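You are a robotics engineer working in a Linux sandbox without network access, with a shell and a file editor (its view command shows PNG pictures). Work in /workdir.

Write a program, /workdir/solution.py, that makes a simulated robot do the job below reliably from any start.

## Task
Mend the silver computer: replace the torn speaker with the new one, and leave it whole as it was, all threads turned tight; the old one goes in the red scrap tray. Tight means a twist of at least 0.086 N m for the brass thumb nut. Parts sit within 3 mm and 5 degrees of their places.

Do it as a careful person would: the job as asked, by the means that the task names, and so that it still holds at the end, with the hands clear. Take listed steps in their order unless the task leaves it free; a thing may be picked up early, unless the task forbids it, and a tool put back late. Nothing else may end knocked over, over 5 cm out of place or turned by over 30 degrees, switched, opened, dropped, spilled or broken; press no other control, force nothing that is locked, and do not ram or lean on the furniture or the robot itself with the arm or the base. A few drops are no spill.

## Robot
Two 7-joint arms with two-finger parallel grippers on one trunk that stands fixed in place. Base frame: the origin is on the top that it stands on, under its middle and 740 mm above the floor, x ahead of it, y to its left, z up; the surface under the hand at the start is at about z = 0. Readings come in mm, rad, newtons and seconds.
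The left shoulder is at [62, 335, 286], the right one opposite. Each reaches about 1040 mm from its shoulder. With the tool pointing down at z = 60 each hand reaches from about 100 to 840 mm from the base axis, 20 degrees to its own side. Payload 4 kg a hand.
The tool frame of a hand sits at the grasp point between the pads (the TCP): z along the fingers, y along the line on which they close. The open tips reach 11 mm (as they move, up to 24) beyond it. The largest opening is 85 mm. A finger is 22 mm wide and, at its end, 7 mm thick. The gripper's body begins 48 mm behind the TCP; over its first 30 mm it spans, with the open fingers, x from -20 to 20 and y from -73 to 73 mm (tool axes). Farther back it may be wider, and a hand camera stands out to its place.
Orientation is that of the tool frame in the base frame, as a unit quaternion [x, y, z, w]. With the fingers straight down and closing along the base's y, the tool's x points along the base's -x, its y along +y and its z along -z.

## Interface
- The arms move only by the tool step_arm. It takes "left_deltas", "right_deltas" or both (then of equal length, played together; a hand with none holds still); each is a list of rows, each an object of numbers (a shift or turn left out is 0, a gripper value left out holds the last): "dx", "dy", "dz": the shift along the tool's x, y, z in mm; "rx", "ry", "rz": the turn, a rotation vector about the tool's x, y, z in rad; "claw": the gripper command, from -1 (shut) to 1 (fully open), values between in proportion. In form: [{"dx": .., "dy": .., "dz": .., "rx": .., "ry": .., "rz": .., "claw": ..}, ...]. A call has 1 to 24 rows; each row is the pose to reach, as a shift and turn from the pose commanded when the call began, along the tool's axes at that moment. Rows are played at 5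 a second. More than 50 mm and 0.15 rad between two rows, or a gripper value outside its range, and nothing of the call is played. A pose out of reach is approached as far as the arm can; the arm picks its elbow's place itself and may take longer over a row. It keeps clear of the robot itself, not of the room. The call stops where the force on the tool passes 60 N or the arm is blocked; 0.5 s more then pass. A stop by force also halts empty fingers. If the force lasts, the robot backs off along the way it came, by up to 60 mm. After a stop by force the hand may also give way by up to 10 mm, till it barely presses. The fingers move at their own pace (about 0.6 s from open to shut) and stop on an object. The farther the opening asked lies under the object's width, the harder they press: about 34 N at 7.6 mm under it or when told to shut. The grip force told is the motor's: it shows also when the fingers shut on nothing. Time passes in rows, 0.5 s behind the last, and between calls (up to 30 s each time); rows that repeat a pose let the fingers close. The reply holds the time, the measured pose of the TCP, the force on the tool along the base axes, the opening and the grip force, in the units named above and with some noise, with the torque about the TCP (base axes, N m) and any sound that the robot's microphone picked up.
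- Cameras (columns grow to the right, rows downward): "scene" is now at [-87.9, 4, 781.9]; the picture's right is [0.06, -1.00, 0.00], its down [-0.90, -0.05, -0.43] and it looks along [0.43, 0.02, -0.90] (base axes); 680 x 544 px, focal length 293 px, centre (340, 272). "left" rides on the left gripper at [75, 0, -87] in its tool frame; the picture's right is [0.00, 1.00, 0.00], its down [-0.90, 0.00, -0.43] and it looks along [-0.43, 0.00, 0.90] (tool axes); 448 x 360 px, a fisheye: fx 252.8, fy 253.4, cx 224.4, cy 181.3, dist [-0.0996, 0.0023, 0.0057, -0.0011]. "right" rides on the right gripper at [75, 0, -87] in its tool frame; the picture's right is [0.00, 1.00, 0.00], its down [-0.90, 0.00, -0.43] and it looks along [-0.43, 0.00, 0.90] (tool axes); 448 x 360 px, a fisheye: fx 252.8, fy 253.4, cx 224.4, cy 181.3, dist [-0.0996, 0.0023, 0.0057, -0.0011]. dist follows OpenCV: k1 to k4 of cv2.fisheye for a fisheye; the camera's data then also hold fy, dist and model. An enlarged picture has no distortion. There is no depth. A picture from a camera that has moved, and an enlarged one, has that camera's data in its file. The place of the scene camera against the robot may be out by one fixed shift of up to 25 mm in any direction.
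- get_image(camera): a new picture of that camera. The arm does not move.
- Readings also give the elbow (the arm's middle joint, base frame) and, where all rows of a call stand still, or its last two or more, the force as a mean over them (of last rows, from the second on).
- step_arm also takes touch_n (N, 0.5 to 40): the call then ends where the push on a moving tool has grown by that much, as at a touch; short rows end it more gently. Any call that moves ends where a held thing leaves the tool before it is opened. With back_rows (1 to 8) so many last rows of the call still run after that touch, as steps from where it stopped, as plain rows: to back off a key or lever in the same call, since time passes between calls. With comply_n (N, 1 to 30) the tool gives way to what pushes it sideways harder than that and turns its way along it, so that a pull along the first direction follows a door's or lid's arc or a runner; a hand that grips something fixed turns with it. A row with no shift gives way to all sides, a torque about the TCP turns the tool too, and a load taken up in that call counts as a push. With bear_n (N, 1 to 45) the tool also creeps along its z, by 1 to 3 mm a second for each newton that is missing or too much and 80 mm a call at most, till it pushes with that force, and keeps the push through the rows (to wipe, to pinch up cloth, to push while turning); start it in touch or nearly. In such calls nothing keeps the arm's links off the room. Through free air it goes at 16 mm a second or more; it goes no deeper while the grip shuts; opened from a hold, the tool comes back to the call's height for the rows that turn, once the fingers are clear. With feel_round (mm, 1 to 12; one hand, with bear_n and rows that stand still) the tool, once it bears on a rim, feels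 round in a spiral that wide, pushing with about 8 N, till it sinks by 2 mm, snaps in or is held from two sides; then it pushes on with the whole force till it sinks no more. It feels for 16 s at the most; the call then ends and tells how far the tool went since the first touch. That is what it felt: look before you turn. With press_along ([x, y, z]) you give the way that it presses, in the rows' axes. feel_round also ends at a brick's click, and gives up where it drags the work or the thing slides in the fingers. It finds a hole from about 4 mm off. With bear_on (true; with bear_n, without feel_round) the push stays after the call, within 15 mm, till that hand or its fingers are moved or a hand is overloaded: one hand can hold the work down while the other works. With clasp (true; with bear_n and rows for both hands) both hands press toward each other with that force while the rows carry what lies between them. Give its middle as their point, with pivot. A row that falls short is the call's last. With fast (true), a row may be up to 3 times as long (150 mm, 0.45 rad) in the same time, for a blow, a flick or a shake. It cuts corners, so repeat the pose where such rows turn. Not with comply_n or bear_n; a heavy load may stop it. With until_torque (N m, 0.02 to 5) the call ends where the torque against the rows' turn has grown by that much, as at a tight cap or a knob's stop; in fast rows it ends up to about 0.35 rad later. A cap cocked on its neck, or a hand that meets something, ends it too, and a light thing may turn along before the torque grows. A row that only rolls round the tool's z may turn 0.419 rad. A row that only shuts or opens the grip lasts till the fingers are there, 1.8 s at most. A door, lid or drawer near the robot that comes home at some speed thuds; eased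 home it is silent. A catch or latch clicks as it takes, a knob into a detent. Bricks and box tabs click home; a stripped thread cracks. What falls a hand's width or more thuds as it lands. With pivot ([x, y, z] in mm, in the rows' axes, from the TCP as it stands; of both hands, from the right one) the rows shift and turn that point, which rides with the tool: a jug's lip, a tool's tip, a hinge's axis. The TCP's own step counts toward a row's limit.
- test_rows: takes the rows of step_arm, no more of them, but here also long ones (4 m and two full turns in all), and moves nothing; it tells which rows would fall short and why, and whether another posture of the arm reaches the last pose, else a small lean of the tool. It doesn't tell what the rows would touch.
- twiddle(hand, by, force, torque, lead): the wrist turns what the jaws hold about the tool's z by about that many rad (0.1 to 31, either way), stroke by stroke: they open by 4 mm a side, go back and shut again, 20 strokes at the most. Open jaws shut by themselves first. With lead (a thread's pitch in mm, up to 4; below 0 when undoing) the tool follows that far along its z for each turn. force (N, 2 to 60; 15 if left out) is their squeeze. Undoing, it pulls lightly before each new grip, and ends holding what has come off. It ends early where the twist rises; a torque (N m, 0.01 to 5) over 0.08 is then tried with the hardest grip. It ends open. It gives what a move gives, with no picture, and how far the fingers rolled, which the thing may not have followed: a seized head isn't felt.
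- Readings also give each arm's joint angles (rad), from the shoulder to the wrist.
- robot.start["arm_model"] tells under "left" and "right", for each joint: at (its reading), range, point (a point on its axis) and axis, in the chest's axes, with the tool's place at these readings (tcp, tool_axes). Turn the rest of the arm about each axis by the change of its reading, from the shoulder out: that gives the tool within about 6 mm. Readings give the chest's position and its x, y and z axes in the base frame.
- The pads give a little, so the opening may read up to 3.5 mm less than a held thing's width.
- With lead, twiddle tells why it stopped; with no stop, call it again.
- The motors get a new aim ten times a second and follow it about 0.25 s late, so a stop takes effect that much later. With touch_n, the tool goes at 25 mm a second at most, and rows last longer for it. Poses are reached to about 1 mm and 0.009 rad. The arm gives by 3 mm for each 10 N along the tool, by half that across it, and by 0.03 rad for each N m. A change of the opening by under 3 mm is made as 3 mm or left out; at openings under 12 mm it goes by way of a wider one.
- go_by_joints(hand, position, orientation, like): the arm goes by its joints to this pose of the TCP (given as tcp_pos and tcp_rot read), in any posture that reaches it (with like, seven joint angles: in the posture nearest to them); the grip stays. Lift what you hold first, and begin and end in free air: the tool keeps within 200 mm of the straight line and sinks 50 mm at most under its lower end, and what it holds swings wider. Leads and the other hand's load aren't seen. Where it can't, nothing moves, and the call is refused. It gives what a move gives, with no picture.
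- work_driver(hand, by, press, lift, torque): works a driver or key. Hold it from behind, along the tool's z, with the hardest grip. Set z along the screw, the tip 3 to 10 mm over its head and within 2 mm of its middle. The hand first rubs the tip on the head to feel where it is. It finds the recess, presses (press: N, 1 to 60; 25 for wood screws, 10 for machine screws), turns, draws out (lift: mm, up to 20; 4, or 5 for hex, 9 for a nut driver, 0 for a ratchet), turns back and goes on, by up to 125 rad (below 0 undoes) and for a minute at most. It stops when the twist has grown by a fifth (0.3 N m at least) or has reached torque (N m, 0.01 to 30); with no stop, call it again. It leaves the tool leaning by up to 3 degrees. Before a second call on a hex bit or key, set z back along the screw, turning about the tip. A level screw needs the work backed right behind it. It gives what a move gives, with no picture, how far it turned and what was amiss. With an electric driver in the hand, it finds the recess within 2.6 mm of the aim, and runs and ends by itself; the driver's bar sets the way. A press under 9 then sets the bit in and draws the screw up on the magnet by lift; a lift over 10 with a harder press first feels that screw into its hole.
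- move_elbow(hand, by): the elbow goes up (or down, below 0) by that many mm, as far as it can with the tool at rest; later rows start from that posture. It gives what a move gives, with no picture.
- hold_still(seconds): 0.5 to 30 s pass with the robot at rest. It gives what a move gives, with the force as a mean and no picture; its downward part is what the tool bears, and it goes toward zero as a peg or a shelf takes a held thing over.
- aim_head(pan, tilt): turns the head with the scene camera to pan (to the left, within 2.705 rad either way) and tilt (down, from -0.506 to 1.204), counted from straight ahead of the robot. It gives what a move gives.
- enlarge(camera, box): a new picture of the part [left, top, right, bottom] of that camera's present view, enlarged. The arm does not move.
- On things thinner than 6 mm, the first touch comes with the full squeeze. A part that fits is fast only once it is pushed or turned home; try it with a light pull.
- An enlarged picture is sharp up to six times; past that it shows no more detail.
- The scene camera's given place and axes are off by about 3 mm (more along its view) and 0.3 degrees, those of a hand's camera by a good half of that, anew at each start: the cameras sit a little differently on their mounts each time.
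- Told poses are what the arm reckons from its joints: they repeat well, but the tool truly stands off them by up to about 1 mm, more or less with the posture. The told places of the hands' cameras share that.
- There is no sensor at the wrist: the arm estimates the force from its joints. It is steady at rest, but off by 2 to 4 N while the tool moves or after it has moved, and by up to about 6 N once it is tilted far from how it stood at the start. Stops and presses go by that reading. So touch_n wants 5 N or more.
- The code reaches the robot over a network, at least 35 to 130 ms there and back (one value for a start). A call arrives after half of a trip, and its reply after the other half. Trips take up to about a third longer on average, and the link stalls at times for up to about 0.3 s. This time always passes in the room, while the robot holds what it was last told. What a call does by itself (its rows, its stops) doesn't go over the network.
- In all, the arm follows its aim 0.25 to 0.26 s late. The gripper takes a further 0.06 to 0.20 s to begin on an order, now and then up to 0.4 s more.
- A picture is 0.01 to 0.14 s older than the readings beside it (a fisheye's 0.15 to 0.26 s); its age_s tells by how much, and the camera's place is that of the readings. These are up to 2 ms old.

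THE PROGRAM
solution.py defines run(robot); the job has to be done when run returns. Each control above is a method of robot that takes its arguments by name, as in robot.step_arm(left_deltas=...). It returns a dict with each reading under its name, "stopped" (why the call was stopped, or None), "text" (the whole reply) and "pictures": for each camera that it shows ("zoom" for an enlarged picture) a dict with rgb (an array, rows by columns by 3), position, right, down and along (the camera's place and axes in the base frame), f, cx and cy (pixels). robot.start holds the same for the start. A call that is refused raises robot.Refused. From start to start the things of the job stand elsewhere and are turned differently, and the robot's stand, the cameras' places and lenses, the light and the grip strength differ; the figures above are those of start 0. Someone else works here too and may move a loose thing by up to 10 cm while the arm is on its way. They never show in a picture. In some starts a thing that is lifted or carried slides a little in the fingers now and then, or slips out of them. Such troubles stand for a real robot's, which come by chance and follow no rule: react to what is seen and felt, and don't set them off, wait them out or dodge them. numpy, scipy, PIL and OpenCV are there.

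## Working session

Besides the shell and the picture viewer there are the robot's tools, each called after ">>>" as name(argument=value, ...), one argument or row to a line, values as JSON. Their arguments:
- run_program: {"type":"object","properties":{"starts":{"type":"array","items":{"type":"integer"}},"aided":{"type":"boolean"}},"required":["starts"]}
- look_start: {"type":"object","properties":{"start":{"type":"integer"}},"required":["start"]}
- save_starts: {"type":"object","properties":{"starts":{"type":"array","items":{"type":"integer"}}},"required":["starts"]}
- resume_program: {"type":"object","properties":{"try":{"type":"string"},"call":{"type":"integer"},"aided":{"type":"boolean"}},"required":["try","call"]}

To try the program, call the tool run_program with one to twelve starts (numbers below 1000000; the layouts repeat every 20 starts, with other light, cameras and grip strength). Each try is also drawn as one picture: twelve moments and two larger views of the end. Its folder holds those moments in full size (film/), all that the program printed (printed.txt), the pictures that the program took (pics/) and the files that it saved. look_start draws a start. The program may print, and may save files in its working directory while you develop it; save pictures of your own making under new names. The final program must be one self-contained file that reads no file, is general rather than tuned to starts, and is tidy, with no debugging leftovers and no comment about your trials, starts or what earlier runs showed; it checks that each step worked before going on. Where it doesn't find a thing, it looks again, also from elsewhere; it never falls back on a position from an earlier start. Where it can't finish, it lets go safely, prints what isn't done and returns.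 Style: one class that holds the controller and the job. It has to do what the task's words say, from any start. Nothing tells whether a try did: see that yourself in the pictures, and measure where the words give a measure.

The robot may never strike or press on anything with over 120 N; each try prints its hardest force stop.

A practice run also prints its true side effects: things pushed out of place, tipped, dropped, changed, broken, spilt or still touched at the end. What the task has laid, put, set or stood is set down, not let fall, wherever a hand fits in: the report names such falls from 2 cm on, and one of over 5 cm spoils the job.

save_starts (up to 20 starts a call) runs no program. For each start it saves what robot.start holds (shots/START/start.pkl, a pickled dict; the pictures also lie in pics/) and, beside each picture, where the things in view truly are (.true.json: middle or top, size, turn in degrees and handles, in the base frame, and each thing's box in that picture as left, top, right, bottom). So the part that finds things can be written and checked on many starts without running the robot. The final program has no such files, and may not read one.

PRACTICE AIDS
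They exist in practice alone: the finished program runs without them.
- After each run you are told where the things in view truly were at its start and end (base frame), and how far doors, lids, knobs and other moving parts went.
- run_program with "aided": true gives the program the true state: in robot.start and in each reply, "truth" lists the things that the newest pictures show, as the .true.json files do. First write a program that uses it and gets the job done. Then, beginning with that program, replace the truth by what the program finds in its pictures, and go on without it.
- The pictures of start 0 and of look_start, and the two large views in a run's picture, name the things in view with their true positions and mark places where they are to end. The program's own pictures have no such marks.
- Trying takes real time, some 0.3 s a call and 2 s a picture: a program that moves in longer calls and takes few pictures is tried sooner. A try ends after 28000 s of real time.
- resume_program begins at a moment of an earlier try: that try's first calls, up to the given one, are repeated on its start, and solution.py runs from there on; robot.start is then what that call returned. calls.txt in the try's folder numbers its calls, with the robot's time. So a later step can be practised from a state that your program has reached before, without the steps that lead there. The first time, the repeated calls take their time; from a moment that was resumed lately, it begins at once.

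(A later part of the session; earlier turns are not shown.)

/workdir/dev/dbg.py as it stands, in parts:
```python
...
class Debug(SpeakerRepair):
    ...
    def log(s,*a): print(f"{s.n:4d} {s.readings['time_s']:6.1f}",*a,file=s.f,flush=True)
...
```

View /workdir/runs/019_start0/film.png

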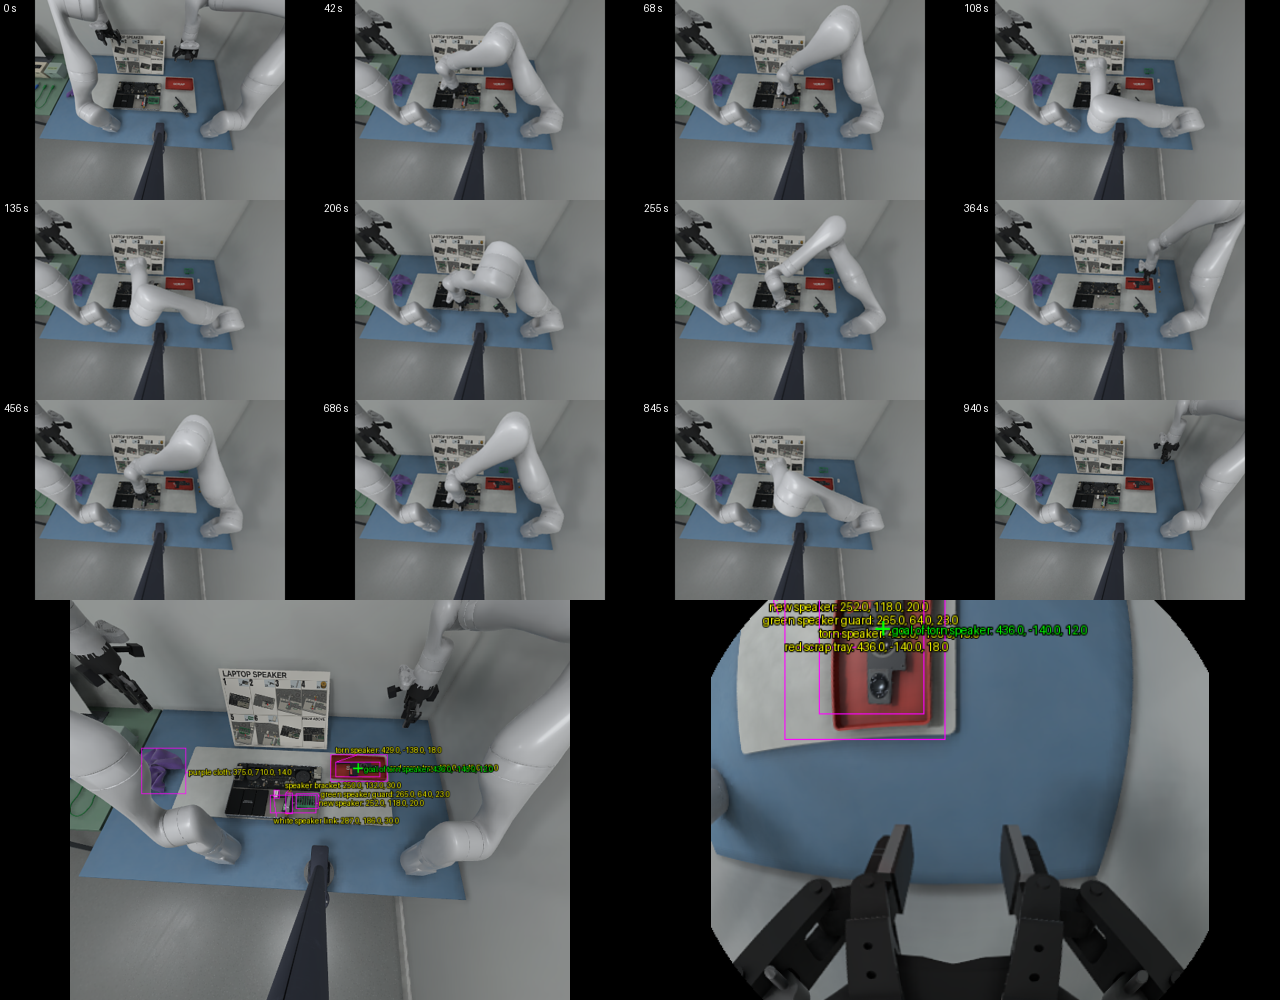

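```bash
cd /workdir; cat > dev/lg.sh <<'EOF'
#!/bin/bash
# lg.sh run from to : log without the moves
awk -v a=${2:-0} -v b=${3:-9999} '$1>=a && $1<=b' /workdir/runs/$1/log.txt | grep -v "^ *[0-9]* *[0-9.]*     [sm]" | sed 's/TRUE ([^)]*)//; s/ *\([0-9]*\) *[0-9.]* /\1 /' | cut -c1-${4:-140}
EOF
cat > dev/lf.sh <<'EOF'
#!/bin/bash
# lf.sh run from to : the full log
awk -v a=${2:-0} -v b=${3:-9999} '$1>=a && $1<=b' /workdir/runs/$1/log.txt | sed 's/ *\([0-9]*\) *[0-9.]* */\1 /; s/step_ right_d=/R/; s/step_ left_de=/L/' | cut -c1-${4:-170}
EOF
chmod +x dev/l?.sh; dev/lg.sh 019_start0 0 9999 | awk '/fit new speaker/{f=1} f'
```

```text
174 ===== fit new speaker real 506
178 v23 spot computer (247.7,130.0,-0.3 y-0.0 t0.1) seen 0.38 match 0.73  tilt 0 ERR -3.3 -1.0 -0.3 -0.0
180 v24 spot new speaker (218.5,-140.4,8.2 y-54.8 t0.0) seen 0.95 match 0.87  tilt 0 ERR -1.5 2.6 0.2 -0.8
183   lower gap -0.3 off [ 0.3 -0. ]
188 v25 load new speaker (292.6,-107.4,46.5 y-144.4 t1.0) seen 0.81 match 0.29  tilt 2 ERR -1.3 -1.5 3.5 -0.4
188       in hand [ 0.1  0.  -1.6] [0. 0. 0.]
190   lower gap 0.2 off [-0.2  0.1]
194 v26 spot new speaker (295.8,-105.7,8.0 y-144.5 t0.0) seen 0.95 match 0.90  tilt 0 ERR 1.8 0.3 -0.0 -0.5
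200 v27 spot new speaker (293.9,-104.8,8.1 y-144.3 t0.0) seen 0.94 match 0.91  tilt 0 ERR -0.1 1.2 0.1 -0.3
203   lower gap 0.0 off [-0.2  0.8]
208 v28 load new speaker (253.4,119.1,43.8 y-1.4 t0.7) seen 0.84 match 0.79  tilt 1 ERR -0.5 1.1 0.8 -0.4
208       in hand [1.7 0.3 0.9] [0.  1.1 1. ]
208 v28 spot computer (250.9,132.2,-0.3 y0.1 t0.1) seen 0.52 match 0.97  tilt 0 ERR -0.1 1.2 -0.3 0.1
210   lower gap -0.3 off [0.9 0.4]
214 v29 spot new speaker (252.1,117.1,14.8 y0.2 t0.5) seen 0.93 match 0.68  tilt 0 ERR 0.1 1.1 -0.2 0.2
214 v29 spot computer (250.9,132.2,-0.2 y0.1 t0.1) seen 0.64 match 0.98  tilt 0 ERR -0.1 1.2 -0.2 0.1
214 ===== fit bracket real 586
216 v30 spot bracket (591.3,-325.6,-0.3 y-0.1 t0.0) seen 1.00 match 0.89  tilt 0 ERR 0.3 1.4 -0.3 -0.1
218   lower gap 0.2 off [1.1 0.9]
223 v31 load bracket (251.0,133.9,44.2 y0.1 t0.3) seen 0.75 match 0.86  tilt 0 ERR -0.0 0.9 0.2 0.1
223       in hand [-0.5  1.1  0.5] [ 0.2  0.4 -0. ]
223 v31 spot computer (251.0,132.6,-0.2 y0.1 t0.2) seen 0.71 match 0.84  tilt 0 ERR 0.0 1.6 -0.2 0.1
225   lower gap 9.2 off [0.7 0.8]
227   lower gap 9.5 off [0.2 0.3]
229   lower gap 9.4 off [0.1 0.3]
231   lower gap 9.3 off [0.  0.2]
233   lower gap 9.4 off [-0.4  0.1]
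237 v32 load bracket (591.1,-325.5,44.8 y0.2 t0.2) seen 0.73 match 0.94  tilt 1 ERR 0.1 0.6 -0.2 0.2
237       in hand [-0.4  1.1  0.5] [0.3 0.4 0. ]
239   lower gap -0.2 off [1.1 0.8]
243 v33 spot bracket (591.0,-325.2,-0.2 y0.2 t0.0) seen 1.00 match 0.78  tilt 0 ERR -0.0 0.8 -0.2 0.2
243 !!!!! RuntimeError('the bracket does not go into its seat')
246 v34 spot bracket (590.8,-325.0,-0.4 y0.0 t0.0) seen 1.00 match 0.94  tilt 0 ERR -0.2 1.0 -0.4 0.0
248   lower gap -0.5 off [-0.2 -0. ]
253 v35 load bracket (250.8,134.4,45.7 y0.2 t0.3) seen 0.72 match 0.83  tilt 0 ERR -0.3 1.4 -0.3 0.2
253       in hand [ 0.2  1.1 -0.4] [ 0.2  0.6 -0.1]
253 v35 spot computer (251.0,132.7,-0.1 y0.2 t0.2) seen 0.72 match 0.80  tilt 0 ERR 0.0 1.7 -0.1 0.2
255   lower gap 9.4 off [0.3 0.8]
257   lower gap 9.3 off [0.5 0.7]
259   lower gap 0.5 off [ 0.4 -0.7]
263 v36 spot bracket (250.5,133.1,25.1 y0.1 t0.2) seen 1.00 match 0.88  tilt 0 ERR -0.5 1.1 -0.9 0.1
263 v36 spot computer (250.7,132.8,-0.0 y0.1 t0.2) seen 0.83 match 0.79  tilt 0 ERR -0.3 1.8 -0.0 0.1
263 ===== fit near thumb nut real 685
265 v37 spot near thumb nut (375.7,-311.5,-0.2 y-0.2 t0.0) seen 1.00 match 0.99  tilt 0 ERR -0.3 1.5 -0.2 -0.0
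267   lower gap -0.5 off [0.6 0.2]
273 v38 load near thumb nut (202.8,132.9,47.3 y0.0 t1.5) seen 0.67 match 0.94  tilt 0 ERR -0.1 1.8 -0.7 -0.0
273       in hand [-1.2  1.2 -0.4] [0.1 1.5 0. ]
273 v38 spot computer (250.7,132.8,-0.1 y0.2 t0.2) seen 0.69 match 0.77  tilt 0 ERR -0.3 1.8 -0.1 0.2
275   lower gap 4.5 off [0.7 0.3]
307 ===== tighten near thumb nut real 821
308     twidd hand=right by=14 lead=0.7 force=18 torque=0.14 (202.5,132.0,53.0 y-91.6 t0.5) F [0.6, -0.1, -0.5] o 21.9 fingers rolled: 9.093
309     twidd hand=right by=14 lead=0.7 force=18 torque=0.14 (202.5,132.1,53.0 y-94.1 t0.4) F [-0.2, 0.2, -0.5] o 21.9 fingers rolled: 0.035
311 ===== fit far thumb nut real 922
313 v39 spot far thumb nut (419.7,-312.4,-0.1 y0.2 t0.0) seen 1.00 match 0.97  tilt 0 ERR -0.3 1.6 -0.1 0.0
315   lower gap 0.2 off [-0.1  0.4]
321 v40 load far thumb nut (296.9,132.6,49.2 y0.4 t1.9) seen 0.66 match 0.96  tilt 0 ERR -0.1 1.5 0.2 -0.0
321       in hand [-1.5  1.1  0.5] [0.2 1.8 0. ]
321 v40 spot computer (250.8,132.7,0.0 y-0.1 t0.2) seen 0.68 match 0.80  tilt 0 ERR -0.2 0.7 0.0 -0.1
324   lower gap 4.3 off [0.8 0.3]
356 ===== tighten far thumb nut real 1067
357     twidd hand=right by=14 lead=0.7 force=18 torque=0.14 (298.2,133.0,55.2 y60.3 t0.8) F [-0.6, 0.3, 0.1] o 21.9 fingers rolled: 6.405|s
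358     twidd hand=right by=14 lead=0.7 force=18 torque=0.14 (298.3,132.9,55.5 y-122.8 t0.8) F [-0.4, -0.7, 0.6] o 21.9 fingers rolled: 0.03
360 ===== fit guard real 1163
362 v41 spot guard NOT FOUND  tilt 0 ERR -9.9 -49.0 0.0 3.2
364 v42 sight guard (594.5,-182.8,-0.0 y-2.6 t0.3) seen 1.00 match 1.00  tilt 0 ERR -0.5 1.2 -0.0 0.4
364 !!!!! RuntimeError('the guard was not where it had been')
367 v43 spot guard (594.7,-182.9,0.1 y-2.6 t0.0) seen 1.00 match 0.79  tilt 0 ERR -0.3 1.1 0.1 0.4
369   lower gap -0.1 off [0.3 0.3]
374 v44 load guard (265.8,65.0,46.8 y-0.2 t0.1) seen 0.68 match 0.88  tilt 0 ERR -0.2 2.0 0.8 -0.2
374       in hand [-0.8  1.   0. ] [-0.1  0.3  0.1]
374 v44 spot computer (250.3,134.0,-0.0 y-0.1 t0.2) seen 0.66 match 0.79  tilt 0 ERR -0.7 2.0 -0.0 -0.1
377   lower gap 1.0 off [ 0.8 -0.5]
382 v45 spot guard (265.0,64.9,17.0 y0.1 t0.6) seen 1.00 match 0.83  tilt 0 ERR 0.0 0.8 0.0 0.1
382 v45 spot computer (250.3,134.1,-0.2 y-0.2 t0.2) seen 0.83 match 0.68  tilt 0 ERR -0.7 2.1 -0.2 -0.2
382 ===== fit link real 1209
384 v46 spot link (486.6,-312.2,-0.2 y-0.2 t0.0) seen 1.00 match 1.00  tilt 0 ERR 0.6 0.8 -0.2 -0.2
386   lower gap -0.5 off [0.7 0.9]
391 v47 load link (285.9,188.1,47.3 y-0.0 t1.2) seen 0.69 match 0.90  tilt 0 ERR -1.1 2.0 0.3 -0.0
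391       in hand [-1.7 -0.   0.5] [-0.   1.5  0.1]
391 v47 spot computer (250.4,134.4,-0.1 y-0.2 t0.2) seen 0.36 match 0.85  tilt 0 ERR -0.6 2.4 -0.1 -0.2
393   lower gap 2.2 off [ 0.4 -0.1]
398 v48 spot link (286.5,187.9,26.4 y0.5 t0.1) seen 1.00 match 0.98  tilt 0 ERR -0.5 1.9 0.4 0.5
398 v48 spot computer (250.6,134.6,0.1 y-0.2 t0.2) seen 0.45 match 0.76  tilt 0 ERR -0.4 2.6 0.1 -0.2
398 ===== rest real 1246
```

```bash
cd /workdir; dev/lf.sh 019_start1 168 182 220; echo; dev/lg.sh 019_start4 0 16;  dev/lg.sh 019_start4 135 246
```

```text
168 R3 (395.5,-178.8,72.9 y-90.8 t0.3) F [0.5, -1.7, -1.5] o 42.8 
169 R4 touch_n=8 (395.0,-178.9,54.3 y-90.8 t0.3) F [-0.3, -2.4, 0.6] o 42.8 
170 R12 touch_n=6 (394.7,-178.6,41.4 y-90.6 t0.3) F [-0.2, 0.3, 1.4] o 42.8 stopped in row 12 (right hand): TOUCH now 
170 lower gap -1.6 off [-0.1  0.7]
171 R1 (394.8,-178.6,41.4 y-90.6 t0.3) F [0.0, 0.1, 0.8] o 52.8 
172 R7 touch_n=15 (395.5,-178.4,73.6 y-90.6 t0.3) F [1.5, 0.8, -2.5] o 52.8 
173 R3 (395.4,-178.6,73.3 y-90.6 t0.3) F [1.5, 0.7, -2.5] o 52.8 
174 v22 spot torn speaker (380.8,-135.8,12.6 y-0.1 t0.0) seen 0.94 match 0.70 TRUE (380.0,-137.0,12.0 y-0.0 t0.0) tilt 0 ERR 0.8 1.2 0.6 -0.1
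174 ===== fit new speaker real 542
175 R4 (394.7,-178.6,130.0 y-90.6 t0.3) F [-0.3, -0.7, -1.4] o 52.8 
176 R9 (520.1,-279.4,220.1 y-90.2 t0.2) F [0.6, 0.1, -0.9] o 52.8 
177 move_ hand=left by=100 (400.0,539.5,349.7 y150.0 t0.2) F [1.3, -0.6, -0.3] o 85.2 [2.042, -0.234, 2.512, 1.501, 0.134, 1.45, 0.991] left hand out of reach, approached as far as the arm can: row 1
178 L21 (268.4,87.7,95.9 y150.0 t0.7) F [-1.5, -1.1, 1.2] o 85.2 [3.06, -0.939, 1.682, 2.257, 1.115, 1.103, -1.508] left hand out of reach, approached as far as the arm can: row 19 (row 19: joint 1 at its end (1 is at th
178 !!!!! RuntimeError('the left hand did not get where it was to go')
179 L1 (268.4,87.9,96.0 y150.0 t0.6) F [-1.5, -1.1, 1.2] o 85.2 [3.06, -0.937, 1.682, 2.257, 1.115, 1.103, -1.508] 
180 L3 (268.3,87.0,95.7 y150.0 t0.6) F [0.4, -1.2, -0.4] o 85.2 [3.06, -1.018, 1.611, 2.253, 1.152, 1.196, -1.56] left hand out of reach, approached as far as the arm can: row 1 (row 1: joint 1 at its end (1 is at the sh
180 !!!!! RuntimeError('the left hand did not get where it was to go')
181 L1 (268.3,87.1,95.9 y150.0 t0.6) F [0.5, -1.2, -0.4] o 85.2 [3.061, -1.016, 1.611, 2.253, 1.152, 1.196, -1.56] 
182 L3 (268.3,87.1,95.8 y150.0 t0.6) F [0.4, -1.2, -0.5] o 85.2 [3.06, -1.016, 1.611, 2.253, 1.152, 1.196, -1.56] left hand out of reach, approached as far as the arm can: row 1 (row 1: joint 1 at its end (1 is at the sh
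182 !!!!! RuntimeError('the left hand did not get where it was to go')

0 ===== survey real 0
4 v0 sight computer (199.9,182.9,0.2 y-0.2 t0.0) seen 0.84 match 0.84  tilt 0 ERR -1.1 2.9 0.2 -0.2
6 v1 spot computer (199.2,180.8,0.8 y-0.2 t0.1) seen 0.95 match 0.88  tilt 0 ERR -1.8 0.8 0.8 -0.2
9 v2 spot computer (202.2,181.8,0.8 y-0.2 t0.1) seen 0.96 match 0.87  tilt 0 ERR 1.2 1.8 0.8 -0.2
11 v3 sight new speaker NOT FOUND 
11 v3 sight scrap tray (384.9,-36.9,8.0 y-0.1 t0.2) seen 0.68 match 0.55  tilt 0 ERR -1.1 54.1 0.0 -0.1
13 v4 sight new speaker (152.4,-96.4,7.8 y15.7 t0.1) seen 1.00 match 0.91  tilt 0 ERR -0.6 1.6 -0.2 -0.3
13 ===== take_off link real 32
15 v5 spot computer (200.7,182.4,0.3 y-0.2 t0.0) seen 0.46 match 0.86  tilt 0 ERR -0.3 2.4 0.3 -0.2
135 v15 load near thumb nut (323.0,-262.8,46.3 y-0.1 t1.1) seen 0.67 match 0.98  tilt 0 ERR -1.0 1.1 -0.7 -0.0
135       in hand [0.8 1.5 0.3] [0.1 1.4 0. ]
137   lower gap -1.0 off [0.2 0.4]
141 v16 spot near thumb nut (322.1,-262.0,-0.1 y-0.2 t0.0) seen 1.00 match 0.95  tilt 0 ERR -0.9 2.0 -0.1 0.0
141 ===== take_off bracket real 460
143 v17 spot computer (200.0,182.7,0.0 y-0.2 t0.1) seen 0.84 match 0.83  tilt 0 ERR -0.0 1.7 0.0 -0.2
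145   lower gap -0.5 off [0.9 0.3]
150 !!!!! RuntimeError('the bracket slipped out of the fingers')
153 v18 spot bracket NOT FOUND  tilt 0 ERR -1.2 0.0 8.0 -0.2
155 v19 sight bracket (538.2,-276.6,6.2 y-0.3 t0.1) seen 1.00 match 0.59  tilt 0 ERR -1.8 3.4 6.2 -0.3
155 !!!!! RuntimeError('the bracket was not where it had been')
158 v20 spot bracket (539.1,-279.4,-0.2 y-0.5 t0.0) seen 1.00 match 0.80  tilt 0 ERR -0.9 0.6 -0.2 -0.5
161   lower gap -0.1 off [-0.1 -0.1]
162 !!!!! RuntimeError('the fingers did not close on the bracket')
166 v21 sight bracket (503.4,-312.5,7.0 y-0.3 t0.6) seen 1.00 match 0.74  tilt 0 ERR -0.6 5.5 7.0 -0.3
168 v22 spot bracket (503.2,-317.0,-0.2 y-0.6 t0.0) seen 1.00 match 0.84  tilt 0 ERR -0.8 1.0 -0.2 -0.6
171   lower gap -0.3 off [0.  0.2]
176 v23 load bracket (539.5,-277.9,46.6 y-0.7 t0.4) seen 0.78 match 0.85  tilt 1 ERR -0.6 1.1 0.6 -0.7
176       in hand [ 1.3  1.4 -0.2] [0.2 0.7 0.2]
178   lower gap 0.3 off [1.  0.2]
182 v24 spot bracket (538.1,-277.4,-0.2 y-0.2 t0.0) seen 1.00 match 0.88  tilt 0 ERR -0.9 0.6 -0.2 -0.2
182 ===== scrap torn speaker real 535
184 v25 spot computer (200.0,183.2,-0.1 y-0.4 t0.1) seen 0.76 match 0.85  tilt 0 ERR 0.0 2.2 -0.1 -0.4
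186   lower gap 0.6 off [0.4 0.4]
191 v26 load torn speaker (377.8,-37.1,44.1 y-0.5 t0.2) seen 0.87 match 0.91  tilt 1 ERR -0.2 0.9 0.1 -0.5
191       in hand [-1.6  0.7  1.2] [0.2 0.4 0.3]
191 v26 spot scrap tray (385.5,-25.5,8.8 y-0.3 t0.1) seen 0.50 match 0.66  tilt 0 ERR -0.5 65.5 0.8 -0.3
194   lower gap 1.5 off [ 0.4 -0.1]
198 v27 spot torn speaker NOT FOUND  tilt 10 ERR 1.9 -0.5 9.8 -1.2
200 v28 sight torn speaker (377.2,-24.7,15.2 y-0.6 t0.7) seen 1.00 match 0.70  tilt 10 ERR -0.8 0.3 12.2 -1.6
200 !!!!! RuntimeError('the torn speaker did not stay where it was put')
203 v29 spot torn speaker (377.3,-24.2,16.2 y-0.3 t2.0) seen 1.00 match 0.67  tilt 10 ERR -0.8 0.7 13.2 -1.3
205   lower gap -0.0 off [0.2 0.5]
210 v30 load torn speaker (378.8,-24.8,45.4 y-1.1 t1.5) seen 0.86 match 0.64  tilt 7 ERR -0.2 1.0 9.4 -1.1
210       in hand [-1.4  0.4  0.9] [-0.1  1.6  0.8]
210 v30 spot scrap tray (385.8,-15.5,9.1 y-0.3 t0.1) seen 0.50 match 0.61  tilt 0 ERR -0.1 75.5 1.1 -0.3
213   lower gap 1.5 off [ 0.6 -0.1]
217 v31 spot torn speaker NOT FOUND  tilt 10 ERR 2.2 -0.6 10.1 -1.2
219 v32 sight torn speaker (377.6,-14.6,15.3 y-0.3 t0.7) seen 1.00 match 0.67  tilt 10 ERR -0.4 0.3 12.3 -1.3
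219 !!!!! RuntimeError('the torn speaker did not stay where it was put')
222 v33 spot torn speaker NOT FOUND  tilt 10 ERR -0.4 0.3 12.3 -1.3
224 v34 sight torn speaker (377.7,-14.8,14.8 y-0.2 t0.8) seen 1.00 match 0.70  tilt 10 ERR -0.3 0.1 11.8 -1.2
224 !!!!! RuntimeError('the torn speaker was not where it had been')
227 v35 spot torn speaker NOT FOUND  tilt 10 ERR -0.3 0.1 11.8 -1.2
229 v36 sight torn speaker (377.7,-14.7,14.8 y-0.3 t0.7) seen 1.00 match 0.69  tilt 10 ERR -0.3 0.2 11.8 -1.3
229 !!!!! RuntimeError('the torn speaker was not where it had been')
232 v37 spot torn speaker NOT FOUND  tilt 10 ERR -0.3 0.2 11.8 -1.3
234 v38 sight torn speaker (377.7,-14.7,15.2 y-0.3 t0.6) seen 1.00 match 0.66  tilt 10 ERR -0.3 0.3 12.2 -1.3
234 !!!!! RuntimeError('the torn speaker was not where it had been')
237 v39 spot torn speaker NOT FOUND  tilt 10 ERR -0.3 0.3 12.2 -1.3
239 v40 sight torn speaker (377.6,-14.7,15.0 y-0.3 t0.9) seen 1.00 match 0.66  tilt 10 ERR -0.4 0.2 12.0 -1.3
239 !!!!! RuntimeError('the torn speaker was not where it had been')
242 v41 spot torn speaker NOT FOUND  tilt 10 ERR -0.4 0.2 12.0 -1.3
244 v42 sight torn speaker (377.5,-15.1,14.6 y-0.3 t0.7) seen 1.00 match 0.67  tilt 10 ERR -0.5 -0.2 11.6 -1.3
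244 !!!!! RuntimeError('the torn speaker was not where it had been')
245 ===== rest real 634
```

```bash
cd /workdir; dev/lg.sh 019_start5 160 216; grep -n -B3 "did not get" runs/019_start5/log.txt | cut -c1-260; echo;  grep -n -B3 -A8 "did not get" runs/019_start18/log.txt | cut -c1-260
```

```text
160 v20 spot computer (248.8,82.5,-0.4 y-0.3 t0.2) seen 0.77 match 0.82  tilt 0 ERR -1.2 1.5 -0.4 -0.3
162   lower gap 0.2 off [-0.  -0.3]
167 v21 load torn speaker (426.9,-189.5,44.4 y0.2 t0.6) seen 0.87 match 0.93  tilt 1 ERR -1.1 0.4 0.4 -0.8
167       in hand [-1.1  0.8  0.9] [0.2 0.5 0.1]
167 v21 spot scrap tray (437.2,-189.0,2.5 y0.2 t2.7) seen 0.85 match 0.82  tilt 0 ERR 0.7 1.0 -5.5 0.2
170   lower gap 3.7 off [0.7 0.3]
174 v22 spot torn speaker NOT FOUND  tilt 0 ERR 1.7 -0.7 -5.8 -0.9
176 v23 sight torn speaker (428.6,-188.3,10.0 y0.3 t0.3) seen 1.00 match 0.79  tilt 0 ERR -1.4 -0.3 -2.0 -0.7
176 !!!!! RuntimeError('the torn speaker did not stay where it was put')
179 v24 spot torn speaker (428.6,-187.6,12.4 y0.6 t0.5) seen 1.00 match 0.77  tilt 0 ERR -1.4 0.4 0.4 -0.4
181   lower gap -0.3 off [-0.2 -0. ]
185 !!!!! RuntimeError('the right hand did not get where it was to go')
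186 !!!!! RuntimeError('the torn speaker slipped out of the fingers')
189 v25 spot torn speaker NOT FOUND  tilt 0 ERR -6.0 0.7 -5.8 -12.9
191 v26 sight torn speaker (436.0,-190.4,10.1 y12.5 t0.3) seen 1.00 match 0.75  tilt 0 ERR -1.0 -0.4 -1.9 -0.5
191 !!!!! RuntimeError('the torn speaker was not where it had been')
194 v27 spot torn speaker (435.7,-189.7,12.4 y12.6 t0.6) seen 1.00 match 0.76  tilt 0 ERR -1.2 0.3 0.4 -0.4
196   lower gap 6.9 off [0.5 0.5]
196 !!!!! RuntimeError('the fingers met something on the way to the torn speaker')
200 v28 sight torn speaker (435.5,-190.6,10.0 y12.5 t0.4) seen 1.00 match 0.74  tilt 0 ERR -1.5 -0.6 -2.0 -0.5
202 v29 spot torn speaker (436.0,-190.2,10.9 y12.7 t0.4) seen 1.00 match 0.72  tilt 0 ERR -1.0 -0.2 -1.1 -0.3
204   lower gap 7.1 off [0.7 0.1]
204 !!!!! RuntimeError('the fingers met something on the way to the torn speaker')
208 v30 sight torn speaker (435.5,-190.3,10.1 y12.7 t0.4) seen 1.00 match 0.75  tilt 0 ERR -1.5 -0.3 -1.9 -0.3
210 v31 spot torn speaker (435.8,-189.9,11.5 y12.7 t0.5) seen 1.00 match 0.79  tilt 0 ERR -1.2 0.1 -0.5 -0.3
212   lower gap 7.1 off [0.7 0.7]
212 !!!!! RuntimeError('the fingers met something on the way to the torn speaker')
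213 ===== rest real 564
213- 183  380.2     step_ right_d=7 touch_n=12 (443.5,-230.6,52.5 y-89.8 t0.5) F [1.4, 2.3, 1.5] o 42.9 
214- 184  381.7     step_ right_d=5 touch_n=15 (443.5,-230.9,73.4 y-89.8 t0.4) F [-0.1, 1.3, 0.8] o 42.9 
215- 185  383.1     step_ right_d=3 (443.9,-232.4,73.5 y-90.4 t2.8) F [-1.3, 0.3, 0.7] o 25.0 stopped in row 3 (right hand): the held thing left the tool; the commanded pose is now the measured one
216: 185  383.1 !!!!! RuntimeError('the right hand did not get where it was to go')

504- 404  870.6     move_ hand=right by=100 (150.3,80.4,72.8 y85.1 t0.7) F [-2.8, -0.5, 0.6] o 22.0 right hand out of reach, approached as far as the arm can: row 1
505- 405  875.6     step_ right_d=22 (344.6,-314.1,73.5 y-111.9 t0.4) F [-1.7, -0.4, 1.7] o 28.0 
506- 406  877.7     step_ right_d=5 (366.9,-355.3,74.5 y-93.9 t0.6) F [-1.8, -0.2, -0.6] o 28.0 the right upper arm leant on something, up to 33 N|hardest press of base, trunk or arm so far: 33 N|stops so far: 1|stopped in row 4 (right hand): the arm was block
507: 406  877.7 !!!!! RuntimeError('the right hand did not get where it was to go')
508- 407  878.6     step_ right_d=1 (366.9,-355.2,74.6 y-93.9 t0.6) F [-1.8, -0.1, -0.5] o 38.0 hardest press of base, trunk or arm so far: 33 N|stops so far: 1
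509- 408  880.4     step_ right_d=6 (371.0,-367.5,170.0 y-90.3 t0.2) F [-2.5, 0.5, 2.2] o 85.2 hardest press of base, trunk or arm so far: 33 N|stops so far: 1
510- 409  880.4 v52 sight far thumb nut (370.6,-368.5,-1.9 y0.0 t0.2) seen 1.00 match 0.93 TRUE (372.0,-368.0,0.0 y-67.0 t0.0) tilt 0 ERR -1.4 -0.6 -1.9 0.0
511- 410  882.4     step_ right_d=6 (371.2,-369.1,74.3 y-89.8 t0.5) F [-2.4, -0.3, 1.2] o 28.0 the right upper arm leant on something, up to 44 N|hardest press of base, trunk or arm so far: 36 N|stops so far: 1
512- 411  882.4 v53 spot far thumb nut (370.6,-367.8,-0.1 y0.0 t0.0) seen 1.00 match 0.95 TRUE (372.0,-368.0,0.0 y-67.0 t0.0) tilt 0 ERR -1.4 0.2 -0.1 -0.0
513- 412  884.6     step_ right_d=8 touch_n=8 (370.6,-367.0,37.6 y-89.7 t0.1) F [-2.5, -0.1, 1.9] o 28.0 the right upper arm leant on something, up to 23 N|hardest press of base, trunk or arm so far: 36 N|stops so far: 1
514- 413  886.8     step_ right_d=8 touch_n=6 (370.1,-367.7,25.9 y-89.7 t0.1) F [-1.1, 0.3, 0.0] o 28.0 hardest press of base, trunk or arm so far: 36 N|stops so far: 1
515- 413  886.8   lower gap -0.2 off [-0.5  0.1]
```

```bash
cd /workdir; dev/lg.sh 019_start6 135 460 130
```

```text
137 v15 load near thumb nut (377.5,-313.9,48.5 y0.3 t0.9) seen 0.66 match 0.98  tilt 0 ERR 0.5 -0.8 -3.5 0.0
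137       in hand [-1.8  0.8 -0.1] [ 0.1 -0.3  0. ]
140   lower gap -1.7 off [-0.1 -0.1]
144 v16 spot near thumb nut (376.5,-309.8,-0.1 y0.1 t0.0) seen 1.00 match 0.95  tilt 0 ERR 0.5 1.2 -0.1 -0.0
144 ===== take_off bracket real 482
146 v17 spot computer (251.7,132.3,-0.1 y-0.0 t0.0) seen 0.83 match 0.84  tilt 0 ERR 0.7 1.3 -0.1 -0.0
148   lower gap -0.1 off [ 0.4 -0. ]
153 !!!!! RuntimeError('the bracket slipped out of the fingers')
156 v18 spot bracket NOT FOUND  tilt 10 ERR 29.8 -44.2 -4.0 -0.1
158 v19 sight bracket (438.9,-257.2,9.0 y-0.1 t0.1) seen 1.00 match 0.76  tilt 10 ERR 17.9 -169.2 -3.0 0.9
158 !!!!! RuntimeError('the bracket was not where it had been')
161 v20 spot bracket NOT FOUND  tilt 10 ERR 16.9 -169.2 -3.0 0.9
163 v21 sight bracket (387.2,-201.1,7.5 y89.5 t0.3) seen 1.00 match 0.58  tilt 10 ERR -34.8 -113.1 -4.5 -89.5
163 !!!!! RuntimeError('the bracket was not where it had been')
166 v22 spot bracket (387.6,-200.4,7.9 y90.2 t0.0) seen 1.00 match 0.64  tilt 10 ERR -34.4 -112.4 -4.1 -88.8
168   lower gap 0.9 off [0.6 0.4]
169 !!!!! RuntimeError('the fingers did not close on the bracket')
173 v23 sight bracket (429.8,-84.5,8.6 y177.8 t0.3) seen 1.00 match 0.76  tilt 10 ERR 0.8 3.5 -3.4 -2.2
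175 v24 spot bracket NOT FOUND  tilt 10 ERR 0.8 3.5 -3.4 -2.2
177 v25 sight bracket (392.8,-175.1,9.5 y89.7 t1.1) seen 1.00 match 0.66  tilt 10 ERR -36.2 -87.1 -2.5 89.7
177 !!!!! RuntimeError('the bracket was not where it had been')
180 v26 spot bracket (392.7,-186.7,12.2 y90.1 t1.2) seen 1.00 match 0.61  tilt 10 ERR -36.2 -98.7 0.2 -89.9
183   lower gap -0.1 off [-0.2  0.1]
184 !!!!! RuntimeError('the fingers did not close on the bracket')
188 v27 sight bracket (434.9,-85.8,10.3 y178.7 t0.3) seen 1.00 match 0.82  tilt 10 ERR -0.1 2.2 -1.7 -1.3
190 v28 spot bracket (437.7,-87.2,24.0 y-179.8 t0.5) seen 1.00 match 0.65  tilt 10 ERR 2.7 0.8 12.0 0.2
193   lower gap -0.1 off [-0.4 -0.1]
200 v29 load bracket (595.0,-327.3,40.9 y0.4 t8.0) seen 0.79 match 0.84  tilt 9 ERR -0.6 1.7 5.9 0.4
200       in hand [-2.7  0.9  6.4] [ 0.1  8.1 -0.3]
203   lower gap -2.8 off [ 0.5 -0. ]
207 v30 spot bracket (595.3,-326.2,-0.2 y-0.2 t0.0) seen 1.00 match 0.85  tilt 0 ERR 0.3 1.8 -0.2 -0.2
207 ===== scrap torn speaker real 602
210 v31 spot computer (251.5,132.8,-0.0 y-0.2 t0.0) seen 0.75 match 0.85  tilt 0 ERR 0.5 1.8 -0.0 -0.2
212   lower gap -0.0 off [0.  0.2]
217 v32 load torn speaker (430.2,-139.4,44.2 y-0.3 t0.3) seen 0.82 match 0.89  tilt 0 ERR 1.1 0.6 0.2 -0.3
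217       in hand [-2.8  0.2  0.4] [0.1 0.2 0.2]
217 v32 spot scrap tray (447.2,-138.6,9.1 y0.4 t0.0) seen 0.46 match 1.00  tilt 0 ERR 1.2 2.4 1.1 0.4
220   lower gap -1.4 off [0.3 0.2]
224 v33 spot torn speaker (440.8,-136.4,12.7 y0.9 t0.0) seen 0.93 match 0.73  tilt 0 ERR 0.8 0.5 0.7 -0.1
224 ===== fit new speaker real 636
228 v34 spot computer (249.6,131.9,-1.2 y-0.0 t0.0) seen 0.40 match 0.73  tilt 0 ERR -1.4 0.9 -1.2 -0.0
230 v35 spot new speaker (202.6,-135.9,12.8 y18.6 t1.1) seen 1.00 match 0.62  tilt 0 ERR 4.5 -2.9 4.8 -0.4
233   lower gap -0.6 off [ 0.  -0.2]
234 !!!!! RuntimeError('the fingers did not close on the new speaker')
239 v36 spot computer (252.2,133.0,0.3 y-0.2 t0.0) seen 0.41 match 0.76  tilt 0 ERR 1.2 2.0 0.3 -0.2
241 v37 sight new speaker (204.3,-131.3,9.0 y20.3 t0.3) seen 1.00 match 0.91  tilt 0 ERR 3.3 -0.3 1.0 -0.7
243 v38 spot new speaker (203.8,-129.8,8.2 y20.2 t0.0) seen 0.86 match 0.82  tilt 0 ERR 2.8 1.2 0.2 -0.8
245   lower gap -0.1 off [-0.   0.1]
250 v39 load new speaker (294.5,-106.3,47.6 y36.6 t0.6) seen 0.44 match 0.76  tilt 1 ERR 2.5 1.7 2.6 -0.4
250       in hand [ 2.3 -1.5 -2.6] [ -0.7  -0.2 178.8]
253   lower gap 0.9 off [0.  0.2]
257 v40 spot new speaker (292.2,-104.2,8.2 y35.7 t0.0) seen 0.84 match 0.79  tilt 0 ERR 2.2 1.8 0.2 -0.3
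262 v41 spot new speaker (290.9,-105.1,8.1 y35.9 t0.0) seen 0.94 match 0.93  tilt 0 ERR 0.9 0.9 0.1 -0.1
264   lower gap 0.1 off [ 0.1 -0. ]
269 v42 load new speaker (252.5,117.8,44.6 y0.4 t1.2) seen 0.82 match 0.79  tilt 1 ERR 0.6 0.7 1.6 -0.6
269       in hand [-1.3  0.3  1.1] [ 0.   0.9 -0.5]
269 v42 spot computer (251.6,131.8,-0.3 y0.0 t0.0) seen 0.52 match 0.98  tilt 0 ERR 0.6 0.8 -0.3 0.0
271   lower gap -0.1 off [ 0.1 -0.6]
275 v43 spot new speaker (253.2,117.0,15.0 y-0.0 t0.3) seen 0.93 match 0.69  tilt 0 ERR 0.2 1.0 -0.0 -0.0
275 v43 spot computer (251.8,131.6,-0.1 y-0.0 t0.0) seen 0.64 match 0.97  tilt 0 ERR 0.8 0.6 -0.1 -0.0
275 ===== fit bracket real 733
277 v44 spot bracket (595.1,-326.1,-0.4 y-0.3 t0.0) seen 1.00 match 0.84  tilt 0 ERR 0.1 1.9 -0.4 -0.3
279   lower gap 0.5 off [0.6 0. ]
283 !!!!! RuntimeError('the bracket slipped out of the fingers')
286 v45 spot bracket NOT FOUND  tilt 12 ERR -29.1 39.9 -9.0 4.0
288 v46 sight bracket (539.4,-257.8,3.7 y2.1 t0.4) seen 1.00 match 0.57  tilt 12 ERR 0.4 -6.8 -5.3 6.1
288 !!!!! RuntimeError('the bracket was not where it had been')
291 v47 spot bracket (544.8,-250.1,22.1 y-4.2 t1.0) seen 1.00 match 0.52  tilt 12 ERR 5.9 0.9 13.1 -0.2
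294   lower gap -0.0 off [ 0.5 -0.3]
299 v48 load bracket (245.3,133.5,40.0 y-0.1 t7.5) seen 0.75 match 0.81  tilt 9 ERR -0.1 1.5 5.0 -0.1
299       in hand [-4.2  1.   6.7] [ 0.1 -7.7  0.3]
299 v48 spot computer (251.6,132.1,-0.0 y0.1 t0.0) seen 0.71 match 0.75  tilt 0 ERR 0.6 1.1 -0.0 0.1
301   lower gap 5.6 off [0.4 0.7]
303   lower gap 5.5 off [-0.4  0.5]
305   lower gap 5.4 off [-0.1  0.4]
307   lower gap 5.2 off [0.1 0.1]
309   lower gap 5.3 off [0.2 0.5]
314 v49 load bracket (596.4,-324.7,41.8 y0.5 t2.0) seen 0.79 match 0.80  tilt 2 ERR 1.2 1.3 -3.2 -0.5
314       in hand [-4.9  0.9  6.5] [ 0.  -6.1  0.1]
317   lower gap -3.1 off [0.6 0.2]
321 v50 spot bracket (594.5,-326.0,-0.1 y0.1 t0.0) seen 1.00 match 0.85  tilt 0 ERR 0.5 1.0 -0.1 0.1
321 !!!!! RuntimeError('the bracket does not go into its seat')
324 v51 spot bracket (594.7,-326.1,-0.2 y0.0 t0.0) seen 1.00 match 0.84  tilt 0 ERR 0.7 0.9 -0.2 0.0
326   lower gap -0.2 off [-0.8 -0. ]
331 v52 load bracket (250.8,133.3,46.3 y0.2 t0.8) seen 0.77 match 0.76  tilt 0 ERR 0.8 1.2 0.3 0.2
331       in hand [-2.7  1.  -0. ] [ 0.2  0.7 -0.1]
331 v52 spot computer (251.3,132.6,-0.3 y0.1 t0.0) seen 0.70 match 0.78  tilt 0 ERR 0.3 1.6 -0.3 0.1
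334   lower gap 9.6 off [-0.  1.]
336   lower gap 10.1 off [0.2 0.9]
338   lower gap 9.3 off [-0.9 -0.4]
340   lower gap 9.7 off [0.8 0.6]
342   lower gap 9.9 off [-0.1  0.5]
346 v53 load bracket (593.5,-326.5,47.2 y0.2 t0.6) seen 0.77 match 0.89  tilt 1 ERR 0.5 1.4 0.2 0.2
346       in hand [-3.1  1.   0.1] [ 0.2  1.3 -0.1]
348   lower gap 0.3 off [ 0.2 -0. ]
352 v54 spot bracket (593.7,-326.4,-0.2 y0.1 t0.0) seen 1.00 match 0.82  tilt 0 ERR 0.7 1.6 -0.2 0.1
352 !!!!! RuntimeError('the bracket does not go into its seat')
355 v55 spot bracket (594.1,-325.4,-0.3 y0.0 t0.0) seen 1.00 match 0.82  tilt 0 ERR 1.1 2.6 -0.3 0.0
357   lower gap -0.2 off [0.2 0.3]
362 v56 load bracket (249.9,133.5,46.7 y0.2 t0.2) seen 0.77 match 0.75  tilt 0 ERR -0.1 1.5 -0.3 0.2
362       in hand [-2.4  0.9  0. ] [ 0.1  0.3 -0. ]
362 v56 spot computer (251.5,132.8,-0.4 y-0.0 t0.0) seen 0.71 match 0.76  tilt 0 ERR 0.5 1.8 -0.4 -0.0
365   lower gap 9.6 off [-0.4 -0. ]
367   lower gap 9.8 off [0.5 0.5]
369   lower gap 9.7 off [-0.4  0.3]
371   lower gap 9.6 off [0.  0.2]
373   lower gap 9.7 off [0.3 0.4]
377 v57 load bracket (593.4,-326.2,45.7 y0.1 t0.3) seen 0.77 match 0.94  tilt 0 ERR 0.4 0.8 -0.3 0.1
377       in hand [-2.7  1.   0.1] [ 0.2  0.8 -0.1]
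379   lower gap -0.5 off [0.2 0.1]
383 v58 spot bracket (594.0,-326.0,-0.2 y-0.0 t0.0) seen 1.00 match 0.80  tilt 0 ERR 1.0 1.0 -0.2 -0.0
383 !!!!! RuntimeError('the bracket does not go into its seat')
386 v59 spot bracket (593.7,-326.0,-0.4 y-0.2 t0.0) seen 1.00 match 0.84  tilt 0 ERR 0.7 1.0 -0.4 -0.2
388   lower gap 0.4 off [-0.6 -0. ]
393 v60 load bracket (251.5,133.6,45.7 y0.3 t0.4) seen 0.78 match 0.76  tilt 0 ERR 0.5 1.5 -0.3 0.3
393       in hand [-1.3  0.9 -0.1] [ 0.1  0.1 -0.2]
393 v60 spot computer (251.4,132.5,-0.5 y0.1 t0.0) seen 0.70 match 0.77  tilt 0 ERR 0.4 1.5 -0.5 0.1
395   lower gap 9.2 off [-0.  -0.1]
397   lower gap 9.3 off [ 0.3 -0.1]
399   lower gap 9.3 off [-0.   0.6]
401   lower gap 9.2 off [0.3 0. ]
403   lower gap 9.5 off [-0.4  0.1]
407 v61 load bracket (595.3,-325.0,45.5 y0.3 t0.2) seen 0.78 match 0.91  tilt 0 ERR 0.3 1.0 -0.5 0.3
407       in hand [-1.6  0.9 -0. ] [ 0.2  0.2 -0.1]
409   lower gap -0.7 off [1.5 1.4]
413 v62 spot bracket (595.7,-325.2,-0.2 y-0.1 t0.0) seen 1.00 match 0.88  tilt 0 ERR 0.7 0.8 -0.2 -0.1
413 !!!!! RuntimeError('the bracket does not go into its seat')
416 v63 spot bracket (595.6,-325.1,-0.4 y-0.2 t0.0) seen 1.00 match 0.88  tilt 0 ERR 0.6 0.9 -0.4 -0.2
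418   lower gap -0.5 off [0.2 0.4]
423 v64 load bracket (251.7,133.7,48.3 y0.1 t0.6) seen 0.77 match 0.76  tilt 0 ERR 0.6 1.7 0.3 0.1
423       in hand [-2.   0.9 -0.5] [ 0.2  0.6 -0.2]
423 v64 spot computer (251.7,132.8,-0.3 y0.0 t0.1) seen 0.71 match 0.75  tilt 0 ERR 0.7 1.8 -0.3 0.0
426   lower gap 11.9 off [0.5 0.6]
429   lower gap 11.8 off [0.4 0.3]
432   lower gap 11.7 off [0.3 0.3]
435   lower gap 12.2 off [0.4 0.1]
438   lower gap 12.0 off [-0.2 -0.3]
442 v65 load bracket (595.3,-325.5,47.0 y-0.1 t1.4) seen 0.78 match 0.78  tilt 1 ERR 0.4 1.5 3.0 -0.1
442       in hand [-1.4  1.1 -0.4] [ 0.2 -0.9 -0.2]
444   lower gap 1.6 off [1.  0.6]
448 v66 spot bracket (594.5,-325.3,-0.2 y0.1 t0.0) seen 1.00 match 0.90  tilt 0 ERR 0.5 1.7 -0.2 0.1
448 !!!!! RuntimeError('the bracket does not go into its seat')
449 ===== rest real 1037
```

```bash
cd /workdir; for s in 8 9 18; do echo "--- $s"; dev/lg.sh 019_start$s 0 999 150| grep -E "=====|!!!!|twidd|gap [3-9]|gap 1[0-9]" | awk '/scrap torn/{f=1} f' | sed 's/hand=right by=14 lead=0.7 force=18 torque=0.14//; s/RuntimeError//' | cut -c1-110; done; grep -h "leant" runs/019_*/log.txt | wc -l; grep -l "leant" runs/0*/log.txt
```

```text
--- 8
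158 ===== scrap torn speaker real 498
174 ===== fit new speaker real 535
181 !!!!! ('the new speaker slipped out of the fingers')
217 ===== fit bracket real 620
228   lower gap 8.6 off [0.9 0.7]
230   lower gap 9.1 off [1.1 0.7]
232   lower gap 8.9 off [0.6 0.7]
234   lower gap 8.8 off [0.7 0.8]
236   lower gap 8.8 off [-0.   0.3]
246 !!!!! ('the bracket does not go into its seat')
258   lower gap 8.8 off [ 0. -0.]
260   lower gap 8.9 off [0.2 0.4]
262   lower gap 8.7 off [ 0.  -0.5]
264   lower gap 9.1 off [0.2 0.4]
266   lower gap 9.0 off [-0.7 -0. ]
272 !!!!! ('the bracket slipped out of the fingers')
286   lower gap 9.5 off [-0.1  0.4]
288   lower gap 9.3 off [ 0.3 -0.1]
290   lower gap 9.2 off [-0.6  0.4]
292   lower gap 9.4 off [0.3 0.4]
294   lower gap 9.1 off [-0.   0.4]
304 !!!!! ('the bracket does not go into its seat')
316   lower gap 8.9 off [-0.2  0.3]
322 ===== fit near thumb nut real 821
333   lower gap 4.9 off [-0.8  0.8]
365 ===== tighten near thumb nut real 960
366     twidd  (204.0,127.5,58.0 y-96.0 t0.6) F [-0.3, -1.2, -0.3] o 22.0 fingers rolled: 10.001|strokes
367     twidd  (204.0,127.5,57.8 y-100.6 t0.7) F [1.4, -1.3, 0.8] o 22.0 fingers rolled: 0.035|strokes: 
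369 ===== fit far thumb nut real 1067
402 ===== tighten far thumb nut real 1164
403     twidd  (300.5,128.3,54.6 y80.7 t0.7) F [0.8, -0.2, -0.2] o 22.0 fingers rolled: 13.998|strokes: 
404     twidd  (300.0,127.9,53.7 y129.7 t1.1) F [0.0, 0.2, -0.4] o 22.0 fingers rolled: 8.447|strokes: 5
405     twidd  (300.1,128.0,53.6 y104.1 t1.0) F [0.5, -0.8, 1.4] o 22.0 fingers rolled: 0.192|strokes: 2
407 ===== fit guard real 1367
427 ===== fit link real 1405
442 !!!!! ('the hand is caught')
461 ===== rest real 1473
--- 9
161 ===== scrap torn speaker real 511
177 ===== fit new speaker real 545
192 ===== fit bracket real 577
204   lower gap 9.7 off [0.4 0.3]
206   lower gap 9.8 off [0.6 0.2]
208   lower gap 9.6 off [-0.4 -0.4]
210   lower gap 9.7 off [0.1 0.3]
216 ===== fit near thumb nut real 632
227   lower gap 6.7 off [0.6 1. ]
229   lower gap 6.6 off [0.1 0.4]
231   lower gap 6.5 off [0.4 0.3]
233   lower gap 6.7 off [ 0.4 -0.2]
235   lower gap 6.4 off [-0.2  0.3]
245 !!!!! ('the near thumb nut does not go into its seat')
257   lower gap 7.1 off [0.8 0.5]
259   lower gap 7.0 off [1.  0.2]
261   lower gap 7.1 off [0.1 0.4]
263   lower gap 7.2 off [ 0.5 -0. ]
265   lower gap 4.6 off [-0.4 -0.4]
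297 ===== tighten near thumb nut real 865
298     twidd  (206.0,128.9,55.3 y156.5 t0.9) F [-0.7, 0.7, -0.6] o 22.1 fingers rolled: 8.657|strokes: 
299     twidd  (206.1,128.9,55.2 y151.6 t0.8) F [-1.2, 0.9, -0.8] o 22.1 fingers rolled: 0.035|strokes: 
301 ===== fit far thumb nut real 955
313   lower gap 6.9 off [1.5 0.1]
315   lower gap 7.0 off [ 0.6 -0.1]
317   lower gap 6.9 off [ 0.3 -0.1]
319   lower gap 6.7 off [0.6 0.5]
321   lower gap 6.9 off [-0.2  0.6]
332 !!!!! ('the far thumb nut does not go into its seat')
344   lower gap 7.1 off [0.7 0.1]
346   lower gap 6.4 off [-1.3 -0.4]
348   lower gap 7.0 off [ 0.7 -0.1]
350   lower gap 7.0 off [-0.6  0.2]
352   lower gap 4.6 off [-0.6  0.2]
383 ===== tighten far thumb nut real 1191
384     twidd  (303.9,128.9,54.9 y78.0 t0.1) F [-2.2, 1.2, -1.4] o 22.1 fingers rolled: 9.774|strokes: 7
385     twidd  (303.9,128.9,54.7 y66.2 t0.2) F [-1.0, 3.1, -1.5] o 22.1 fingers rolled: 0.017|strokes: 2
387 ===== fit guard real 1322
407 ===== fit link real 1377
423 ===== rest real 1411
--- 18
165 ===== scrap torn speaker real 470
180 ===== fit new speaker real 499
217   lower gap 4.1 off [ 0.6 -0. ]
223 ===== fit bracket real 584
236   lower gap 9.5 off [-0.5  0.2]
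238   lower gap 9.5 off [-0.   0.2]
240   lower gap 9.6 off [0.2 0.1]
242   lower gap 9.5 off [-0.4  0.6]
244   lower gap 9.7 off [-0.1 -0.3]
254 !!!!! ('the bracket does not go into its seat')
267   lower gap 7.9 off [-0.6 -0.4]
269   lower gap 7.5 off [-0.6  0.7]
271   lower gap 7.8 off [-0.1  0.2]
273   lower gap 7.1 off [-0.7  0.5]
275   lower gap 7.5 off [-0.8  0.3]
285 !!!!! ('the bracket does not go into its seat')
298   lower gap 9.4 off [-0.4  0.5]
300   lower gap 9.4 off [-0.1  0.1]
302   lower gap 9.2 off [ 0.5 -0.2]
304   lower gap 9.0 off [0.4 0.4]
306   lower gap 9.2 off [0.5 0.2]
316 !!!!! ('the bracket does not go into its seat')
329   lower gap 9.6 off [0.1 0.5]
331   lower gap 9.6 off [0.1 0.2]
333   lower gap 9.6 off [0.  0.2]
339 ===== fit near thumb nut real 791
352   lower gap 6.7 off [-1.  -0.6]
354   lower gap 6.2 off [0.2 0.6]
356   lower gap 6.3 off [-0.8 -0.7]
358   lower gap 6.4 off [ 0.1 -0.7]
360   lower gap 6.4 off [-0.6 -0.6]
370 !!!!! ('the near thumb nut does not go into its seat')
382   lower gap 3.8 off [0.5 1. ]
398 ===== tighten near thumb nut real 919
399     twidd  (150.0,81.0,55.0 y155.9 t0.7) F [-2.1, 1.2, 0.1] o 22.0 fingers rolled: 13.998|strokes: 6
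400     twidd  (150.0,80.4,53.8 y86.4 t0.6) F [-1.2, 0.5, -0.1] o 22.0 fingers rolled: 13.736|strokes: 7
401     twidd  (150.0,80.4,53.6 y85.1 t0.7) F [-1.2, 0.5, 1.5] o 22.0 fingers rolled: 0.017|strokes: 2|s
403 ===== fit far thumb nut real 1105
406 !!!!! ('the right hand did not get where it was to go')
416 !!!!! ('the hand is caught')
417 !!!!! ('the hand is caught')
423   lower gap 3.8 off [-0.   0.4]
449 ===== tighten far thumb nut real 1247
450     twidd  (245.4,80.3,54.9 y125.3 t0.8) F [-3.5, -0.6, -0.3] o 22.0 hardest press of base, trunk or
451     twidd  (245.3,80.2,54.6 y136.1 t0.9) F [-2.2, 0.7, 0.3] o 22.0 hardest press of base, trunk or a
452     twidd  (245.3,80.2,54.5 y131.3 t0.6) F [-2.5, 0.3, 1.4] o 22.0 hardest press of base, trunk or a
454 ===== fit guard real 1389
468   lower gap 3.1 off [-0.4 -0.7]
475 ===== fit link real 1431
491 ===== rest real 1458
7
runs/019_start18/log.txt
```

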